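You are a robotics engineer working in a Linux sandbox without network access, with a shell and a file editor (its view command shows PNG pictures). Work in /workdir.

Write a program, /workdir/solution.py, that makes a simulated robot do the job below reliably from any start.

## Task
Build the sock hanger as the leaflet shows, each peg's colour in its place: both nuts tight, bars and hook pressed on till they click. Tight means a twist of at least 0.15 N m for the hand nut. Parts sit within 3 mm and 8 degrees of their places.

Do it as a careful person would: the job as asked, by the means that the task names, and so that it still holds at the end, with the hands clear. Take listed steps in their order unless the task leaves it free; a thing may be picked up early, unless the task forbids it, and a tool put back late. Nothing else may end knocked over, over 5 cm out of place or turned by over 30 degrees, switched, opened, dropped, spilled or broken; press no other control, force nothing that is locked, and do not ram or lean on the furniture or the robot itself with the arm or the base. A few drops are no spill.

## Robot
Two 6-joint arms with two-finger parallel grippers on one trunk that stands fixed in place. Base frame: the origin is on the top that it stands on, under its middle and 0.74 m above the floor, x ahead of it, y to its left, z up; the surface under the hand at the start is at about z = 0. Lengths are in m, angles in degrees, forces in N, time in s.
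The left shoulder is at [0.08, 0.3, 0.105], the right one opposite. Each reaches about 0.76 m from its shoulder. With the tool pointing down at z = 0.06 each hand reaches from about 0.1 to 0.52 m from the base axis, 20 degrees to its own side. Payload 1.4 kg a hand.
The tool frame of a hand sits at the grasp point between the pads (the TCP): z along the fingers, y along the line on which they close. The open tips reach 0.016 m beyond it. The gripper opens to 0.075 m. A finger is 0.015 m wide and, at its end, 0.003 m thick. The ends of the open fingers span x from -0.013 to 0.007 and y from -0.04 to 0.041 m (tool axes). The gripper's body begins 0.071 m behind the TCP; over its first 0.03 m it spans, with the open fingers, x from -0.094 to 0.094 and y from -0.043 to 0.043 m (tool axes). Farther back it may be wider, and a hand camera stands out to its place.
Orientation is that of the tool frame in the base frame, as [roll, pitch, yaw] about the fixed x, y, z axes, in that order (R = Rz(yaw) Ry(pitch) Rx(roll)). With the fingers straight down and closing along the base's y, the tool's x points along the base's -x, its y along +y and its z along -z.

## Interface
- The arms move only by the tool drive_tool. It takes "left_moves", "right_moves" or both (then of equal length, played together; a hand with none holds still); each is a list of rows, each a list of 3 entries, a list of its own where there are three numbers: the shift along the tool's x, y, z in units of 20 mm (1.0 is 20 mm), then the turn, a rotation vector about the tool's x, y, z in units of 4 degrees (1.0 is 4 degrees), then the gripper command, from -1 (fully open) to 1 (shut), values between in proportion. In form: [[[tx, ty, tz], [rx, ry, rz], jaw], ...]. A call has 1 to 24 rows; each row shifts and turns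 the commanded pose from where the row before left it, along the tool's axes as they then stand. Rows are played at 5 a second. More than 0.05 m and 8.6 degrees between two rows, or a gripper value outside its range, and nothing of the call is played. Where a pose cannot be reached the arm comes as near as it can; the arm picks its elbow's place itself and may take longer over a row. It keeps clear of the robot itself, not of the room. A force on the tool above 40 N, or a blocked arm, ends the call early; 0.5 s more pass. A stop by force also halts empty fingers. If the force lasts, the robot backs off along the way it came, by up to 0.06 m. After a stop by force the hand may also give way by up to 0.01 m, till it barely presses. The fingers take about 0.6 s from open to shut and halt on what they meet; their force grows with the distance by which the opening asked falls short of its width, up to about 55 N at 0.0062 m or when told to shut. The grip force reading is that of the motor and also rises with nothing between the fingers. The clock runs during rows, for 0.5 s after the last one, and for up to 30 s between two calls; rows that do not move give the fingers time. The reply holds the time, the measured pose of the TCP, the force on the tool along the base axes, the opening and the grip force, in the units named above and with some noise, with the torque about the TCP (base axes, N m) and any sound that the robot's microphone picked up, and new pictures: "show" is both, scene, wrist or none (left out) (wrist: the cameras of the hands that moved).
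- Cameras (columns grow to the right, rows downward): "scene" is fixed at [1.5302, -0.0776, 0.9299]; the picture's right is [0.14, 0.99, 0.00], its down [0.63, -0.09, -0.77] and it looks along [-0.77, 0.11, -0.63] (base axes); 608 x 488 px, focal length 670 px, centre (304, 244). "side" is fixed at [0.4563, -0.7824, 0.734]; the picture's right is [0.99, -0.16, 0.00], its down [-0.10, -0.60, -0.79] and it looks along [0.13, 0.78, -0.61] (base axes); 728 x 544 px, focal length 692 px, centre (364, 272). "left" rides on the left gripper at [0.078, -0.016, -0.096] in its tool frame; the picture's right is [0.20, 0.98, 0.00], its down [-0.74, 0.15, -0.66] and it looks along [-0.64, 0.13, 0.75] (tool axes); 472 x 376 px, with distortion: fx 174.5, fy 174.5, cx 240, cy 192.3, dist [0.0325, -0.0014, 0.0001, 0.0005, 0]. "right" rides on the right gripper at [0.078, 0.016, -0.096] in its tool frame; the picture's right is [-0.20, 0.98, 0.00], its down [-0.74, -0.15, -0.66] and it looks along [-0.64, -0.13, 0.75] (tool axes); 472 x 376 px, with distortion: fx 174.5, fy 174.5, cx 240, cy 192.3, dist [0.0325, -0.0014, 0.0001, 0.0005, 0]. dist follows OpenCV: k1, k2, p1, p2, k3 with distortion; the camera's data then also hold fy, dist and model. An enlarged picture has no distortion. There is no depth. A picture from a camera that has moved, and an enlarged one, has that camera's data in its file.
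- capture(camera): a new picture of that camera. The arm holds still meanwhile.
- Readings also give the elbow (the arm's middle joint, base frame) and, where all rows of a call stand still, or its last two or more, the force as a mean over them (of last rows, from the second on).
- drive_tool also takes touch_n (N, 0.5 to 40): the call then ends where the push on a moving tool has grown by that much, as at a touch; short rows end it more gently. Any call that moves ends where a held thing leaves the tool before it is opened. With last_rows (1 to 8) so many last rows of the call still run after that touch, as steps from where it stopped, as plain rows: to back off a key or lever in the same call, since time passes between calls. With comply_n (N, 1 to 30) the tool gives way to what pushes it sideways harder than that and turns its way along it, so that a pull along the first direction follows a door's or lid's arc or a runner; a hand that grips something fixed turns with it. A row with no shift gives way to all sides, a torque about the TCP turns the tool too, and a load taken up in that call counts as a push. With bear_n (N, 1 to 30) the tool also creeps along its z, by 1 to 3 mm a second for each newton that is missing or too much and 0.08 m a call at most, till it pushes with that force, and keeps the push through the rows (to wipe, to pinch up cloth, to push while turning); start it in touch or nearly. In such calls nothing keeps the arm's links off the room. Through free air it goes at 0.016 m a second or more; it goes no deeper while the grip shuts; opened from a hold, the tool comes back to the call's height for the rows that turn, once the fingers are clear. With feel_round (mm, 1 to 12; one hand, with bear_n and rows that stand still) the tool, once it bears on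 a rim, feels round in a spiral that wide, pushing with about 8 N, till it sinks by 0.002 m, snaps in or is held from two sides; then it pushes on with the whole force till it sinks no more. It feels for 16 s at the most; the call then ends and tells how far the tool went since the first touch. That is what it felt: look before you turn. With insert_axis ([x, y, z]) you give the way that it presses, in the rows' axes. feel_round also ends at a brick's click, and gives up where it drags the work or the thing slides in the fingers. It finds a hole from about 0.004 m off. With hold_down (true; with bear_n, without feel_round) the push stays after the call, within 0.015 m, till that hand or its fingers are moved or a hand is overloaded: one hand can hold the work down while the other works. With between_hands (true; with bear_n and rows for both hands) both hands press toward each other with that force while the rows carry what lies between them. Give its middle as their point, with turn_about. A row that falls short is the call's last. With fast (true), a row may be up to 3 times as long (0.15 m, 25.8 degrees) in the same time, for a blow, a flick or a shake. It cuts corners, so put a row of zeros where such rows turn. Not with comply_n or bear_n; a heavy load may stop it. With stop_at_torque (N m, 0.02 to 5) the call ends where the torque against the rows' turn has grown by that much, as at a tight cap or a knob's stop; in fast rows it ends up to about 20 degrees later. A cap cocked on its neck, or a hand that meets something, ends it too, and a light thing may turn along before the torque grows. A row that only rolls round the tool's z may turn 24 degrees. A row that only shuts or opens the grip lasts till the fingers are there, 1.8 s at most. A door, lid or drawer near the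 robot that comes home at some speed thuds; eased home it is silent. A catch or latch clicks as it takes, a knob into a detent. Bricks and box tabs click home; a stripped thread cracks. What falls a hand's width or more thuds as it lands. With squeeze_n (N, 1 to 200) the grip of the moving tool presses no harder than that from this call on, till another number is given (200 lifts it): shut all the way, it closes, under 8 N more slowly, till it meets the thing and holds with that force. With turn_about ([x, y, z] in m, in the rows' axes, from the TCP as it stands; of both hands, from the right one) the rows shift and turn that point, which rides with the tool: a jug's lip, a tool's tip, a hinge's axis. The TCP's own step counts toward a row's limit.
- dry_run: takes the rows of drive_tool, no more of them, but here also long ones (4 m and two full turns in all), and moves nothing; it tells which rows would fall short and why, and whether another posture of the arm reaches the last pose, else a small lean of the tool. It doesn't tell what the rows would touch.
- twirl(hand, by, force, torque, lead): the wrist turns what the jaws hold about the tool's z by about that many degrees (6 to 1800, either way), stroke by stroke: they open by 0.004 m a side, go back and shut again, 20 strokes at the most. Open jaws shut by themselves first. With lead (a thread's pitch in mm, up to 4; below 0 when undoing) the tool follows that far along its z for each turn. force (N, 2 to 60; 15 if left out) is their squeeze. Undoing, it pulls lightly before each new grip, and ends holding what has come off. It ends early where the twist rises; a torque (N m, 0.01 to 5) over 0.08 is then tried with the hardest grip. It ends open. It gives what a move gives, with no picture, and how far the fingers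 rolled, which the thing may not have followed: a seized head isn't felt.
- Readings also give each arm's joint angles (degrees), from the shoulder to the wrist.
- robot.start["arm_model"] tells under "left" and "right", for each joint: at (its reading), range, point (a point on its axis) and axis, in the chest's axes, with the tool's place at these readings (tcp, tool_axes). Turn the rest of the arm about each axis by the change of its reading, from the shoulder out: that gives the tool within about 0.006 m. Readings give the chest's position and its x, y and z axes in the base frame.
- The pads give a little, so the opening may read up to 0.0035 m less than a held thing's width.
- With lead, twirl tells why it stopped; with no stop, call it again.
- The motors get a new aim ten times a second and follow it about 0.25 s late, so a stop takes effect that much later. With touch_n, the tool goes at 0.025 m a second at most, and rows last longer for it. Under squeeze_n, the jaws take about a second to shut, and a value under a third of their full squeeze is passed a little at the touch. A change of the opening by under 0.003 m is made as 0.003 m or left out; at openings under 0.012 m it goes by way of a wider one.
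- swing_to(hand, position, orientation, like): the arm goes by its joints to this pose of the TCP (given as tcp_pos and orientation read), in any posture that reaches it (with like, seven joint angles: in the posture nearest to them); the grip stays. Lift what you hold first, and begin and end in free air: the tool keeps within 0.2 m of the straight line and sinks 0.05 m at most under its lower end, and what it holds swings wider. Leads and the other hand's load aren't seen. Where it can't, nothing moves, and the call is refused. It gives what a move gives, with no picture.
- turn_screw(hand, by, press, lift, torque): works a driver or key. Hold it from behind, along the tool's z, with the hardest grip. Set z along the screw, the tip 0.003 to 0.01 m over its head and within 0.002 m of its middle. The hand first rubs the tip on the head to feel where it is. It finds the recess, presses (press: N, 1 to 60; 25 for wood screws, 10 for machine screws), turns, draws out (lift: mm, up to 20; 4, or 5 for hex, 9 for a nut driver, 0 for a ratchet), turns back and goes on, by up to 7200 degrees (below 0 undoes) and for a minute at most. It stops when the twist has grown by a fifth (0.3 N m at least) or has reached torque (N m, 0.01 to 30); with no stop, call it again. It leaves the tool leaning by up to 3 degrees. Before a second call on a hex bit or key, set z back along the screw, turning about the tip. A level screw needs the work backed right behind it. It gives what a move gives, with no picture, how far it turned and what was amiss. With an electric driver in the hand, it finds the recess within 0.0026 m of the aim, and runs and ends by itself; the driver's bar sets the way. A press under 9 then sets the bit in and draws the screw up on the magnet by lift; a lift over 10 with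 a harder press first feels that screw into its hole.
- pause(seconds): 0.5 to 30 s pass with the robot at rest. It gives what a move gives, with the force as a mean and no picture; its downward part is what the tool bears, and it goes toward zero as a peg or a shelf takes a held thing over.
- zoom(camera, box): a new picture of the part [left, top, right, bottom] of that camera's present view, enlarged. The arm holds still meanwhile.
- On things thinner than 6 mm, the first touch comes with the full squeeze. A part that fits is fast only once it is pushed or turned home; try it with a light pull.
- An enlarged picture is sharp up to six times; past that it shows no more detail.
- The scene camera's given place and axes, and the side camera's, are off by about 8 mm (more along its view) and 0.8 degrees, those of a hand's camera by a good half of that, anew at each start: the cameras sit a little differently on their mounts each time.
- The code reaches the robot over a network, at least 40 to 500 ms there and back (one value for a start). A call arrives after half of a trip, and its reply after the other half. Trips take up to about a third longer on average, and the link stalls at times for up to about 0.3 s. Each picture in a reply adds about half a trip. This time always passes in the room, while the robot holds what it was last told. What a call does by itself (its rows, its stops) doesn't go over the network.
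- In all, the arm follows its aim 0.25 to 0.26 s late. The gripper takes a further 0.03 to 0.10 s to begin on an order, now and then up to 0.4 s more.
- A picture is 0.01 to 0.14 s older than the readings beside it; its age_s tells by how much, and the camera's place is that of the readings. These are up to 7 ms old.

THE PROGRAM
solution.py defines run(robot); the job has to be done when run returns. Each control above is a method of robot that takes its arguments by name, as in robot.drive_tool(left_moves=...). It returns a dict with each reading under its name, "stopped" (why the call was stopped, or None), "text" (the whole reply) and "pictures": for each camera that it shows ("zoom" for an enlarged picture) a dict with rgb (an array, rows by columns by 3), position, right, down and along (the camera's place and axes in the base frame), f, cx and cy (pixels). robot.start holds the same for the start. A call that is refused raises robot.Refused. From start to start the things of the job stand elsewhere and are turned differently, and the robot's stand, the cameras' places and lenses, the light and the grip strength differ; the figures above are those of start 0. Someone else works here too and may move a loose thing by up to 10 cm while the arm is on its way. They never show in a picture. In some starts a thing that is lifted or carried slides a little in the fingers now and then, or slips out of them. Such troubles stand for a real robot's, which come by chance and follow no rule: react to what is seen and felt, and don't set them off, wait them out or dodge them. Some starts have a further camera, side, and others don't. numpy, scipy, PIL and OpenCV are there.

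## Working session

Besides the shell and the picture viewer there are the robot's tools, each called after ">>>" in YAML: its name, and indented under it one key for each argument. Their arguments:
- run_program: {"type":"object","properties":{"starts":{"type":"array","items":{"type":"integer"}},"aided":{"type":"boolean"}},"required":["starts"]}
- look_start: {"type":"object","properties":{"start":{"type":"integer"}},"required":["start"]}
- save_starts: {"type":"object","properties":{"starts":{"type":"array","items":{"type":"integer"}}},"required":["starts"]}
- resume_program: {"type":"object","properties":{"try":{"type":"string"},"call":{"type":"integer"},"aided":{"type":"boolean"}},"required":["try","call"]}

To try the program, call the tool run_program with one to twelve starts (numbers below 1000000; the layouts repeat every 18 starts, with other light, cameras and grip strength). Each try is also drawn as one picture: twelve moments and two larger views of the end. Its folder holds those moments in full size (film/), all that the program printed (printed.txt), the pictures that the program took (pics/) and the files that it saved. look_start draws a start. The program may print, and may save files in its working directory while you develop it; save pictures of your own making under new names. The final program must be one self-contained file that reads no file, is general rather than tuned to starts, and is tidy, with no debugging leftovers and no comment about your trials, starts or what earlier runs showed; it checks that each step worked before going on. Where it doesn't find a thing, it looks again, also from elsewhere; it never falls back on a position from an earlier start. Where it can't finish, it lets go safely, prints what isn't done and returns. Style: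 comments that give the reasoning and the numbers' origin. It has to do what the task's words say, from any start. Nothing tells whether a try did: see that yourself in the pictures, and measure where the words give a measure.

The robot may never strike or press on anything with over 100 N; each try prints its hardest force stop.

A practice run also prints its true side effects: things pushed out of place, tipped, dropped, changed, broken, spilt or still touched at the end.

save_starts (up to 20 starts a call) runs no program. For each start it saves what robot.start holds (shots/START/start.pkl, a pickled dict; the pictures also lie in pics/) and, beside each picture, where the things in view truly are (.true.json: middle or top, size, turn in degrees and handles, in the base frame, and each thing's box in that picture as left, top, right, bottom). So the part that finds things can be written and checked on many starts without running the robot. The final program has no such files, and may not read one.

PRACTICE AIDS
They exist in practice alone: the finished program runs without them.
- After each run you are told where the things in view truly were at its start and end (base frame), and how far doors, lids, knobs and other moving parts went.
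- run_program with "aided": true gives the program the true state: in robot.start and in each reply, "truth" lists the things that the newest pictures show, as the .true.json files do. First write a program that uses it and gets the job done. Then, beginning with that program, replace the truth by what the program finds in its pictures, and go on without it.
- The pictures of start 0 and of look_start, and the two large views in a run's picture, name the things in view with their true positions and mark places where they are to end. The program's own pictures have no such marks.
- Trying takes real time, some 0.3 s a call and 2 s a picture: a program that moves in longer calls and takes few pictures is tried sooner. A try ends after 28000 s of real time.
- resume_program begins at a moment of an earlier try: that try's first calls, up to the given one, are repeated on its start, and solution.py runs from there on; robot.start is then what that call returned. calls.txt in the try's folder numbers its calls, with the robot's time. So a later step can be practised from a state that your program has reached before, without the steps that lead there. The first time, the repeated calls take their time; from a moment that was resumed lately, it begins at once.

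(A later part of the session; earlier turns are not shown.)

```bash
cd /workdir && cat src/60_arm.py src/70_cell.py | head -c 29500
```

```text
# ---------------------------------------------------------------- the arms

class Trouble(Exception):
    """A step did not work out."""


class Camera:
    def __init__(self, name, picture, frame):
        self.name, self.frame = name, frame
        self.f, self.centre = picture['f'], np.array([picture['cx'], picture['cy']])
        self.size = np.array(np.shape(picture['rgb'])[1::-1])

    def box_round(self, points):
        """The part of the picture that holds these points, in the picture's own shape."""
        local = apply(inv(self.frame.world()), points)
        pixels = np.clip(self.centre + self.f * local[:, :2] / np.maximum(local[:, 2:], 0.01), 0, self.size)
        half = self.size / 2 * np.clip(np.max(np.ptp(pixels, axis=0) / self.size), 1 / 6, 1)
        middle = np.clip((pixels.min(0) + pixels.max(0)) / 2, half, self.size - half)
        return [int(round(v)) for v in (*(middle - half), *(middle + half))]


class Arm:
    """Joint vectors come in three kinds: as aimed (`aim`), as read (`q`), and as they truly are.
    Friction parts the first two; offsets, sag and play part the last two."""

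    STIFFNESS = np.array([80, 80, 80, 10, 10, 10])  # N m a radian, from pressing on the mat
    MASSES = np.array([1.3, 0.85, 0.8, 0.8])  # kg, rough: the three links and the hand
    # How far a joint's aim is ahead of it, when it comes to rest going back and going forth.
    LAG = np.array([[-0.25, -1.3, -0.7, -0.64, -0.37, -0.25], [0.25, 0.75, 0.42, 0.22, 0.31, 0.25]]) * DEG
    BAND = (LAG[1] - LAG[0]) / 2
    SCATTER = np.array([0.1, 0.13, 0.4, 0.38, 0.1, 0.1]) * DEG  # how much that differs from move to move
    BASE, OFFSET, SAG, SLACK, PLAY = (slice(i, i + 6) for i in range(0, 30, 6))
    SLACK_SIZE = np.array([0.135, 0.01, 0.01, 0.01, 0.06, 0.05]) * DEG  # weight takes it up in the middle joints
    PLAY_SIZE = np.array([0.1, 0.15, 0.2, 0.3, 0.25, 0.25]) * DEG
    ERROR_SIZES = np.r_[np.array([14, 8, 4]) * MM, np.array([0.4, 0.5, 1]) * DEG, np.array([0.5, 0.7, 0.7, 3, 1.8, 2.8]) * DEG,
                        np.array([0.01, 0.1, 0.15, 0.8, 0.8, 0.8]) * DEG, 0.5 * SLACK_SIZE, PLAY_SIZE]

    def __init__(self, robot, side):
        start, self.robot, self.side = robot.start, robot, side
        self.kin = Kinematics(start['arm_model'][side], start['chest position'])
        if side == 'right':
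            self.kin.low[0] = -48 * DEG  # any farther, the hand is past the table's edge, among things that aren't mapped
        self.errors, self.slack = np.zeros(30), np.zeros(6)
        self.errors[self.SLACK] = self.SLACK_SIZE
        self.errors[self.SAG] = np.array([0, 0.1, 0.15, 0.6, 0.6, 0.6]) * DEG
        self.lag, self.lag_var = self.LAG.copy(), np.tile(0.3 * self.BAND, (2, 1)) ** 2

        self.hand = Frame(self.tool_reading(start), name=side)
        self.told_mount = inv(self.hand.T) @ camera_pose(start['pictures'][side])
        self.camera = Camera(side, start['pictures'][side], Frame(self.told_mount.copy(), spread(5, 0.5), self.hand))
        self.palm = Frame(np.eye(4), None, self.hand, palm_shape(self.told_mount), 'palm')
        self.palm_skin = self.palm.shape.skin(16 * MM)
        self.extremes = np.concatenate([self.palm.shape.solids[0].corners[4:], self.palm.shape.solids[-1].corners[::2]])
        self.fingers = [Frame(np.eye(4), None, self.hand, FINGER_SHAPES[s], 'finger') for s in (-1, 1)]
        self.links = [Frame(np.eye(4), shape=shape, name='link') for shape in LINK_SHAPES]
        self.foot = Frame(shift(*self.kin.base), shape=FOOT_SHAPE, name='foot')
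        self.aim, self.jaw, self.load, self.held = None, -1.0, None, 0.0
        self.bear()

        # The hand is degrees off its reading; yet pointing down straight ahead, its tips are off by millimetres only.
        self.q = self.seen_at = self.kin.joints(self.hand.T) * (0, 1, 1, 1, 0, 0)
        cov, rates = np.diag(self.ERROR_SIZES ** 2), self.error_rates()[:3]
        self.cov = self.first_cov = cov - cov @ rates.T @ np.linalg.solve(rates @ cov @ rates.T + (7 * MM) ** 2 * np.eye(3), rates @ cov)
        self.strayed = 0.0
        self.read(start)

    def bodies(self):
        return [self.palm] + self.fingers + self.links

    # --- where the hand truly is

    def bear(self, force=(0, 0, 0), point=(0, 0, 0)):
        """From now on the joints are aimed so as to stand a force (base axes) at a point of the tool."""
        self.outer = np.array(force, float), np.array(point, float)

    def outer_torques(self, q):
        force, point = self.outer
        return force @ self.kin.jacobian(q, apply(self.kin.tool(q), point))[:3]

    def strength(self, q, point):
        """How hard a point of the tool can press down. A joint that is aimed 23 degrees past its place
        counts as blocked, and the robot stops at 40 N, which its reading reaches some newtons early."""
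        levers = self.kin.jacobian(q, apply(self.kin.tool(q), point))[2]
        return min(34.0, 20 * DEG / np.abs(levers / self.STIFFNESS).max())

    def torques(self, q):
        T, points, axes = self.kin.chain(q)
        centres = np.r_[(points[1:4] + points[2:5]) / 2, [apply(T, (-0.035, 0, -0.1))]]
        weights = np.einsum('jk,jmk->jm', axes, np.cross(centres - points[:, None], -9.81 * UP)) * self.MASSES
        return np.sum(weights * (np.arange(4) >= np.array([0, 0, 1, 2, 3, 3])[:, None]), 1) + self.outer_torques(q)

    def bend(self, q, way=0):
        """True joints less read ones. In its gear's slack a joint lags the way that it last went."""
        return (self.errors[self.OFFSET] + self.errors[self.PLAY] + self.errors[self.SAG] * self.torques(q)
                - self.errors[self.SLACK] * np.where(way, way, self.slack))

    def base(self):
        return step_pose(shift(*self.kin.base), self.errors[self.BASE]) @ shift(*-self.kin.base)

    def joints(self, tools=None):
        """True joints for true tool poses (the present one if left out)."""
        return self.kin.joints(inv(self.base()) @ (self.hand.T if tools is None else tools))

    def reading_for(self, true, way=0):
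        return true - self.bend(true - self.bend(self.q), way)

    def error_rates(self):
        """How the hand moves, along its own axes, with each of the errors."""
        true = self.q + self.bend(self.q)
        T, J = self.kin.tool(true), self.kin.jacobian(true)
        base = np.eye(6)
        base[:3, 3:] = np.cross(np.eye(3), T[:3, 3] - self.kin.base).T
        return np.kron(np.eye(2), T[:3, :3].T) @ np.c_[base, J, J * self.torques(self.q), -J * self.slack, J]

    def set_joints(self, q):
        # What the other errors leave over holds for some 20 degrees round the posture of the last look.
        strayed = max(self.strayed, np.abs(q - self.seen_at).max())
        scale = np.ones(30)
        scale[self.PLAY] = kept = math.exp((self.strayed - strayed) / (20 * DEG))
        moved = np.abs(q - self.q).max() > 0.1 * DEG
        self.errors, self.cov, self.strayed = self.errors * scale, self.cov * np.outer(scale, scale), strayed
        self.cov[self.PLAY, self.PLAY] += np.diag(self.PLAY_SIZE ** 2) * (1 - kept ** 2 + 0.04 * moved)
        self.slack = np.clip(self.slack + (q - self.q) / self.SLACK_SIZE, -1, 1)
        self.q = q
        self.place()

    def place(self):
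        T, points, axes = self.kin.chain(self.q + self.bend(self.q))
        H = self.error_rates()
        self.hand.T, self.hand.cov = self.base() @ T, H @ self.cov @ H.T + spread(0.05, 0.02)
        for link, a, b in zip(self.links, points[1:], points[2:]):
            link.T = self.base() @ pose(np.c_[np.cross(axes[1], unit(b - a)), axes[1], unit(b - a)], a)

    def learn_place(self, before, cov):
        """Takes a fitted pose of the hand (it was thought at `before`) into the errors."""
        gain = self.cov @ self.error_rates().T @ np.linalg.inv(self.hand.cov)
        fitted = self.hand.T
        self.cov = self.cov - gain @ (self.hand.cov - cov) @ gain.T
        self.errors = self.errors + gain @ pose_step(before, fitted)
        self.place()
        self.errors[self.PLAY] += np.nan_to_num(self.joints(fitted) - self.joints())
        self.seen_at, self.strayed = self.q, 0.0
        self.place()

    def trust(self, cov):
        self.cov = cov
        self.place()

    def tool_reading(self, reply):
        angles = Rotation.from_euler('xyz', reply[self.side + '_orientation'], degrees=True)
        return pose(angles.as_matrix(), reply[self.side + '_tcp_pos'])

    def read(self, reply):
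        # The tool's pose is told ten times finer than the joint angles are.
        q = self.kin.joints(self.tool_reading(reply))
        told = self.kin.from_reading(reply[self.side + '_joint angles'])
        self.set_joints(q if np.all(np.abs(q - told) < 0.5 * DEG) else told)
        self.width, self.force = reply[self.side + '_grip_width'], np.array(reply[self.side + '_wrist_force'])
        self.torque = np.array(reply[self.side + '_wrist_torque'])
        for finger, side in zip(self.fingers, (-1, 1)):
            finger.T = shift(y=side * self.width / 2)

    # --- the arm as an obstacle

    def skin(self, opening):
        return np.concatenate([self.palm_skin] + [FINGER_SKINS[s] + (0, s * opening / 2, 0) for s in (-1, 1)])

    def layout(self, joints):
        """Tool poses, and points along the links, for a batch of true joints."""
        tools, points, _ = self.kin.chain(joints)
        parts = np.linspace(0, 1, 6)[:, None, None, None]
        along = points[:, 1:4] + parts * (points[:, 2:5] - points[:, 1:4])
        return self.base() @ tools, apply(self.base(), np.moveaxis(along, 0, 1).reshape(len(tools), -1, 3))

    # --- moving

    def raised(self, T, height):
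        """A tool pose lifted by the shoulder alone. Unlike a straight lift, this is never out of reach."""
        out, base = unit((apply(T, -TCP_FROM_WRIST) - self.kin.base) * (1, 1, 0)), shift(*self.kin.base)
        return base @ pose(rot_exp(np.cross(out, UP) * height / (out @ (T[:3, 3] - self.kin.base)))) @ inv(base) @ T

    def hover(self, T, back=8 * MM):
        """Where the open fingers are clear of what they hold at T; a finger that is underneath has to be drawn out."""
        return T @ shift(z=-0.03) if abs(T[2, 1]) > 0.45 else self.raised(T @ shift(z=-back), 0.022)

    def aim_for(self, q, way=0):
        """The aim that brings the readings to q, for joints that come moving this way (-1, 0 or 1)."""
        back, forth = self.lag
        return q + (back + forth + way * (forth - back)) / 2 - self.outer_torques(q) / self.STIFFNESS

    def learn_lag(self, before, way):
        """Each joint that was sent one way shows how far it trails that way (a Kalman filter for each)."""
        self.lag_var += min(1.0, 0.003 + np.abs(self.q - before).max() / (60 * DEG)) * (0.15 * self.BAND) ** 2
        if self.aim is not None:
            gain = self.lag_var / (self.lag_var + self.SCATTER ** 2) * (np.array([[-1], [1]]) == way)
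            miss = np.clip(self.aim - self.aim_for(self.q, way), -3 * self.SCATTER, 3 * self.SCATTER)
            self.lag = np.clip(self.lag + gain * miss, self.LAG - self.BAND, self.LAG + self.BAND)
            self.lag_var *= 1 - gain

    def swing(self, aim):
        """Sets the joints' aim outright, whatever it was before."""
        T = self.kin.tool(aim)
        reply = self.robot.swing_to(hand=self.side, position=T[:3, 3].tolist(), like=self.kin.to_reading(aim),
                                    orientation=Rotation.from_matrix(T[:3, :3]).as_euler('xyz', degrees=True).tolist())
        self.aim = aim
        return self.took(reply)

    def regain_aim(self):
        """Rows start from the aim, so a lost one is set anew; failing that, it is close to the readings."""
        if self.aim is None:
            with contextlib.suppress(self.robot.Refused):
                self.swing(self.aim_for(self.q))
        if self.aim is None:
            self.aim = self.aim_for(self.q)

    def took(self, reply):
        self.read(reply)
        if reply['stopped'] or any(key.startswith(self.side + ' hand out of reach') for key in reply):
            self.aim = None  # the robot has changed the aim, and doesn't tell to what
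        if self.load is not None and ('left the tool' in str(reply['stopped']) or self.width < min(2 * MM, self.held - MM)):
            part, self.load = self.load, None
            part.T, part.parent = part.world(), ROOM
            self.bear()
            raise Trouble(f'the {part.name} slipped from the fingers')
        return reply

    def nudge(self, T, free=True):
        """One step to a tool pose, each joint aimed past its mark by what friction holds back.
        A joint that is right already is aimed at its place, where friction keeps it."""
        true = self.joints(T)
        if self.kin.margin(true) < -6 * DEG:
            raise Trouble(f'out of the {self.side} arm\'s reach')
        before, step = self.q, self.reading_for(true) - self.q
        way = np.sign(step) * (np.abs(step) > 0.3 * self.SCATTER)
        try:
            reply = self.swing(self.aim_for(self.reading_for(true, way), way))
        except self.robot.Refused as refusal:
            raise Trouble(f'the {self.side} arm would not move ({refusal})')
        self.learn_lag(before, way * free)
        return reply

    def settle(self, T, within=1.5 * MM, tries=6):
        """Nudges till the TCP is this close to a pose along each axis; every step scatters a little."""
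        for _ in range(tries):
            turn = np.linalg.norm(pose_step(self.hand.T, T)[3:])
            if np.all(np.abs(T[:3, 3] - self.hand.T[:3, 3]) < within) and turn < 1.5 * DEG:
                break
            self.nudge(T)

    def play(self, aims, **options):
        """Plays joint aims as rows; an aim that is the present one holds still."""
        self.regain_aim()
        aims = list(aims)
        while True:
            tools = self.kin.tool(np.array([self.aim] + aims))
            steps = [np.round(pose_step(a, b), 9) for a, b in zip(tools, tools[1:])]
            long = [np.linalg.norm(s[:3]) > 0.049 or np.linalg.norm(s[3:]) > 8.5 * DEG for s in steps]
            if not any(long):
                break
            i = long.index(True)
            aims.insert(i, (([self.aim] + aims)[i] + aims[i]) / 2)
        rows = [[(s[:3] / 0.02).tolist(), (s[3:] / (4 * DEG)).tolist(), float(self.jaw)] for s in steps]
        for first in range(0, len(rows), 24):
            try:
                reply = self.robot.drive_tool(**{self.side + '_moves': rows[first:first + 24]}, **options)
            except self.robot.Refused as refusal:
                raise Trouble(f'the {self.side} arm would not move ({refusal})')
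            self.aim = aims[:first + 24][-1]
            self.took(reply)
            if self.aim is None:
                break
        return reply

    def follow(self, path, pace=1.0, free=True, **options):
        """Goes along a dense path of true joints, easing in and out."""
        tools = self.kin.tool(path)
        steps = np.array([pose_step(a, b) for a, b in zip(tools, tools[1:])])
        cost = np.maximum(np.linalg.norm(steps[:, :3], axis=1) / 0.038, np.linalg.norm(steps[:, 3:], axis=1) / (6.5 * DEG))
        done = np.r_[0, np.cumsum(np.maximum(cost, np.abs(np.diff(path, axis=0)).max(1) / (9 * DEG)) + 1e-9)] / pace
        count = 2
        while True:
            speed = np.minimum(1, np.minimum(0.45 * np.arange(1, count + 1), 0.3 * np.arange(count, 0, -1)))
            if speed.sum() >= done[-1]:
                break
            count += 1
        marks = np.cumsum(speed) / speed.sum() * done[-1]
        before, way, aims = self.q, np.zeros(6), []
        stuck = before
        for true in np.transpose([np.interp(marks, done, column) for column in path.T]):
            want = self.reading_for(true)
            way = np.where(np.abs(want - stuck) > 0.15 * DEG, np.sign(want - stuck), way)
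            stuck = np.where(np.abs(want - stuck) > 0.15 * DEG, want, stuck)
            aims.append(np.clip(self.aim_for(self.reading_for(true, way), way), self.kin.low, self.kin.high))
        reply = self.play(aims, **options)
        self.slack = np.where(way, way, self.slack)
        self.place()
        self.learn_lag(before, way * free)
        return reply

    def line(self, A, B):
        """True joints along the straight way between two tool poses."""
        step = pose_step(A, B)
        count = int(max(np.linalg.norm(step[:3]) / 0.012, np.linalg.norm(step[3:]) / (3 * DEG))) + 2
        return self.joints(np.array([step_pose(A, part * step) for part in np.linspace(0, 1, count)]))

    def slide(self, T, pace=0.6, **options):
        path = self.line(self.hand.T, T)
        if self.kin.margin(path).min() < -6 * DEG:
            raise Trouble(f'out of the {self.side} arm\'s reach')
        return self.follow(path, pace, **options)

    def set_jaws(self, opening, squeeze=None):
        self.jaw = float(np.clip(1 - 2 * opening / FULL_OPENING, -1, 1))
        self.regain_aim()
        return self.play([self.aim], **({'squeeze_n': squeeze} if squeeze else {}))


# ---------------------------------------------------------------- the workplace

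def cube(middle, half):
    return np.asarray(middle) + np.array(list(np.ndindex(2, 2, 2))) * 2 * np.asarray(half) - half


def spaced(path, step):
    """The same path of joints in even steps."""
    done = np.r_[0, np.cumsum(np.linalg.norm(np.diff(path, axis=0) * (1, 1, 1, 0.6, 0.6, 0.4), axis=1) + 1e-9)]
    marks = np.linspace(0, done[-1], int(done[-1] / step) + 3)
    return np.transpose([np.interp(marks, done, column) for column in path.T])


def relaxed(path, faults):
    """Bends a path, like a taut string, away from where it has faults (Gauss-Newton)."""
    for turn in range(26):
        path = spaced(path, max(5 - 0.17 * turn, 2.2 - 0.02 * turn) * DEG)
        trials = path[1:-1, None] + 0.002 * np.eye(7, 6, -1)
        miss = faults(trials.reshape(-1, 6)).reshape(len(trials), 7, -1) + 4 * MM
        if turn > 15 and miss.max() < 2.5 * MM:
            break
        weight = (miss[:, :1] > 0) / np.sqrt(1 + np.sum(miss[:, :1] > 0, 2, keepdims=True))
        rates = (miss[:, 1:] - miss[:, :1]) / 0.002 * weight
        bend = np.diff(np.eye(len(path)), 2, axis=0)
        tension = 0.002 * np.kron(bend.T @ bend + 0.01 * np.eye(len(path)), np.eye(6))[6:-6, 6:-6]
        pull = (rates @ (miss[:, :1] * weight).transpose(0, 2, 1)).ravel() + 0.002 * (bend.T @ bend @ path)[1:-1].ravel()
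        step = np.linalg.solve(block_diag(*(rates @ rates.transpose(0, 2, 1))) + tension + 0.001 * np.eye(len(pull)), pull)
        path[1:-1] -= np.clip(step, -5 * DEG, 5 * DEG).reshape(-1, 6)
    return path


class Cell:
    """All that is known of the workplace, with the means to look at it and to move in it."""

    # Postures in which an arm is well out of the other one's way.
    HOME = {'left': np.array([-6, -25, 75, 76, 0, 0]) * DEG, 'right': np.array([-45, 20, 55, 80, 0, 0]) * DEG}

    def __init__(self, robot):
        self.robot, pictures = robot, robot.start['pictures']
        self.arms = [Arm(robot, side) for side in ('left', 'right')]
        self.fixed = [Camera(name, pictures[name], Frame(camera_pose(pictures[name]), spread((8, 8, 14), 0.8)))
                      for name in ('scene', 'side') if name in pictures]
        self.stand = [Frame(np.eye(4), shape=TRUNK_SHAPE, name='trunk')] + [arm.foot for arm in self.arms]
        self.things, self.random = [], np.random.default_rng(0)
        self.missed = []  # things that are being looked for, and may yet be where they were

    def add(self, name, T, parent=ROOM):
        self.things.append(Frame(T, None, parent, SHAPES[name], name))
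        return self.things[-1]

    def other(self, arm):
        return self.arms[arm is self.arms[0]]

    def kit(self):
        return [thing for thing in self.things if thing.name != 'leaflet']

    def scene(self):
        return self.things + self.stand + [body for arm in self.arms for body in arm.bodies()]

    # --- looking

    def snap(self, camera, points=None):
        """An enlarged picture of the region that holds these points (the whole view if left out)."""
        arm = next((arm for arm in self.arms if arm.camera is camera), None)
        if arm and crook(arm.q) < 40 * DEG:
            self.robot.pause(seconds=0.8)  # an outstretched arm quivers after a move
        box = [0, 0, *map(int, camera.size)] if points is None else camera.box_round(points)
        picture = self.robot.zoom(camera=camera.name, box=box)['pictures']['zoom']
        if arm:
            q = arm.kin.joints(camera_pose(picture) @ inv(arm.told_mount))
            arm.set_joints(q if np.all(np.abs(q - arm.q) < 2 * DEG) else arm.q)
        return View(picture, camera.frame)

    def refit_tray(self):
        """The tray slides a little under side loads, and more if something catches on it."""
        region = apply(self.tray.T, cube((0, 0, 0.06), (0.3, 0.12, 0.06)))
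        views = [self.snap(camera, region) for camera in self.fixed]
        for doubt, tries in ((4, 1), (15, 4), (40, 6)):
            self.tray.cov = standing(doubt, doubt / 4)
            fit = Fit(views, self.kit(), self.scene(), [self.tray]).solve(tries)
            say('tray', pose_step(fit.priors[0], self.tray.T) * MMD)
            if fit.agrees():
                return
            fit.undo()

    def fit(self, shots, free, bodies, attempts=4):
        """Takes pictures (each shot is a camera and a region), and fits the `free` frames to them, and with
        these the cameras and hands concerned. If the views don't bear that out, it waits till all is still
        and tries harder with new ones, then looks whether the tray has slid, then doubts the hands."""
        views = [self.snap(*shot) for shot in shots]
        eyes = [view.eye for view in views]
        arms = {arm: arm.cov for arm in self.arms if any(arm.hand in frame.chain() for frame in eyes + bodies)}
        free = [arm.hand for arm in arms] + [camera.frame for camera in self.fixed if camera.frame in eyes] + free
        unsure = any(np.trace(arm.hand.cov[:3, :3]) > (8 * MM) ** 2 for arm in arms)
        for attempt in range(attempts if arms else 2):
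            if attempt == 1:
                self.robot.pause(seconds=1.5)
                views = [self.snap(*shot) for shot in shots]
            if attempt == 2:
                self.refit_tray()
            if attempt == 3:
                views = views + [self.snap(arm.camera) for arm in arms if arm.camera.frame in eyes]
                for arm in arms:
                    arm.trust(arm.cov + arm.first_cov)
            fit = Fit(views, bodies, self.scene(), free).solve(5 if attempt or unsure else 1)
            if fit.agrees():
                return fit
            fit.undo()
        for arm, cov in arms.items():
            arm.trust(cov)
        return fit

    def keep(self, fit, body=None, least=0.4):
        """Undoes a fit that is not borne out or doesn't show the body. Else the hands and the fixed cameras
        are calibrated by it, though not beyond some tenths of a millimetre, as the shapes have their faults."""
        if not (fit.agrees() and fit.shows(body, least)):
            fit.undo()
            return False
        for arm in self.arms:
            if arm.hand in fit.free:
                info = np.linalg.inv(fit.cov_of(arm.hand) + spread(0.25, 0.1)) + 0.02 * np.linalg.inv(arm.hand.cov)
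                arm.learn_place(fit.priors[fit.free.index(arm.hand)], np.linalg.inv(info))
        for camera in self.fixed:
            if camera.frame in fit.free:
                camera.frame.cov = fit.cov_of(camera.frame) + spread((0.3, 0.3, 1), 0.02)
        return True

    def find_mount(self, arm):
        """The fingers, open and nearly shut, show where the camera truly sits on the hand."""
        for opening in (FULL_OPENING, 0.02):
            arm.set_jaws(opening)
            tips = np.concatenate([apply(finger.world(), cube((-0.02, 0, -0.012), (0.032, 0.014, 0.034))) for finger in arm.fingers])
            fit = Fit([self.snap(arm.camera, tips)], arm.fingers, self.scene(), [arm.camera.frame]).solve()
            if fit.support()[0] < 0.4:
                fit.undo()
                return False
            arm.camera.frame.cov = fit.cov + spread(0.4, 0.1)
        return True

    # --- moving

    def gaps(self, arm, joints, opening, ignore=(), load=None, reach=0.03):
        """The gap from each point of an arm and its load to all else, for a batch of true joints."""
        tools, links = arm.layout(joints)
        skin = arm.skin(opening)
        if load is not None:
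            skin = np.r_[skin, apply(load.T, SKINS[load.name])]
        points = skin @ tools[:, :3, :3].transpose(0, 2, 1) + tools[:, None, :3, 3]
        shoulder, upper = links[:, :1], unit(links[:, 3:4] - links[:, :1])
        along = np.clip(np.sum((points - shoulder) * upper, 2, keepdims=True), 0, UPPER_ARM)
        own = np.linalg.norm(points - shoulder - along * upper, axis=2) - LINK_RADIUS - 8 * MM
        of_skin = np.minimum(np.minimum(points[..., 2], own), reach)
        of_links = np.full(links.shape[:2], reach + LINK_RADIUS)
        low, high = points.min(1), points.max(1)
        for body in self.scene() + self.missed:
            if body in ignore or body is arm.load or body in arm.bodies():
                continue
            T = body.world()
            corners = apply(T, cube(body.shape.middle, (body.shape.high - body.shape.low) / 2))
            near = np.nonzero(np.all((high > corners.min(0) - reach) & (low < corners.max(0) + reach), 1))[0]
            if len(near):
                of_skin[near] = np.minimum(of_skin[near], body.shape.gap(apply(inv(T), points[near]), reach))
            if body is not arm.foot and corners[:, 2].max() > 0.135:
                of_links = np.minimum(of_links, body.shape.gap(apply(inv(T), links), reach + LINK_RADIUS))
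        if load is not None and load.shape.radius > 0.15:
            T = tools @ load.T
            of_links = np.minimum(of_links, load.shape.gap((links - T[:, None, :3, 3]) @ T[:, :3, :3], reach + LINK_RADIUS))
        return np.c_[of_skin, of_links - LINK_RADIUS]

    def route(self, arm, goal, opening, room, lean=math.pi):
        """A path of true joints that keeps `room` from things (near its ends, what these have)
        and leans the hand by no more than `lean`; None if none is found."""
        start = arm.joints()
        ends = np.array([start, goal])
        had, tips = self.gaps(arm, ends, opening, load=arm.load, reach=room), arm.kin.tool(ends)
        least, play = np.minimum(had.min(0) - MM, 4 * MM), min(4 * DEG, *arm.kin.margin(ends))

        def faults(joints):
            """By how much each demand is missed, in metres or, for angles, as an arc of 0.2 m."""
            tools = arm.kin.tool(joints)
            away = np.linalg.norm(tools[:, None, :3, 3] - tips[:, :3, 3], axis=2)
            need = np.minimum(room, (had.min(1) - 4 * MM + 0.12 * away).min(1))
            leaning = np.arccos(np.clip((tools[:, :3, :3] @ tips[0, 2, :3])[:, 2], -1, 1))
            return np.c_[np.maximum(need[:, None], least) - self.gaps(arm, joints, opening, load=arm.load, reach=room + 6 * MM),
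                         0.2 * (leaning - lean), 0.2 * (play - 2 * DEG - arm.kin.margin(joints))]

        # Drawing the shoulder back raises the hand from any posture.
        arches = [np.array([start, start - back, goal - back, goal]) for back in np.outer((0, 6, 12, 22), np.eye(6)[1] * DEG)]
        for k, arch in enumerate(arches + arches[::-1]):
            path = spaced(arch if k < len(arches) else relaxed(arch, faults), 1.5 * DEG)
            if all(faults(path[i::5]).max() < max(MM, (k - 3) * max(1.2 * MM, 0.13 * had.min())) for i in range(min(5, len(path)))):
                return path
        return None

    def draw_back(self, arm):
        """Draws a load out from under things, level and toward the wrist, if that way is free."""
        T = shift(*-0.06 * unit((arm.hand.T[:3, 2] + 0.3 * (arm.hand.T[:3, 3] - arm.kin.base)) * (1, 1, 0))) @ arm.hand.T
        path = arm.line(arm.hand.T, T)
        free = arm.load is not None and arm.kin.margin(path).min() > 0 and self.gaps(arm, path[1:], arm.width, load=arm.load).min() > MM
        if free:
            arm.slide(T, 0.4)
        return free

    def travel(self, arm, T, opening=None, pace=1.0, room=0.018, lean=math.pi):
        goal = arm.joints(T) if np.ndim(T) == 2 else T
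        if arm.kin.margin(goal) < -3 * DEG:
            raise Trouble(f'out of the {arm.side} arm\'s reach')
        for attempt in range(4):
            path = self.route(arm, goal, max(arm.width, opening or 0), room, lean)
            if path is not None:
                break
            if attempt == 3 or not self.draw_back(arm):
                raise Trouble(f'no free way for the {arm.side} arm')
        if opening is not None:
            arm.jaw = 1 - 2 * opening / FULL_OPENING
        reply = arm.follow(path, pace)
        if reply['stopped']:
            raise Trouble(f'the {arm.side} arm was stopped: {reply["stopped"]}')

    def rest(self, arm):
        if np.abs(arm.joints() - self.HOME[arm.side]).max() > 3 * DEG:
            self.travel(arm, self.HOME[arm.side])
```

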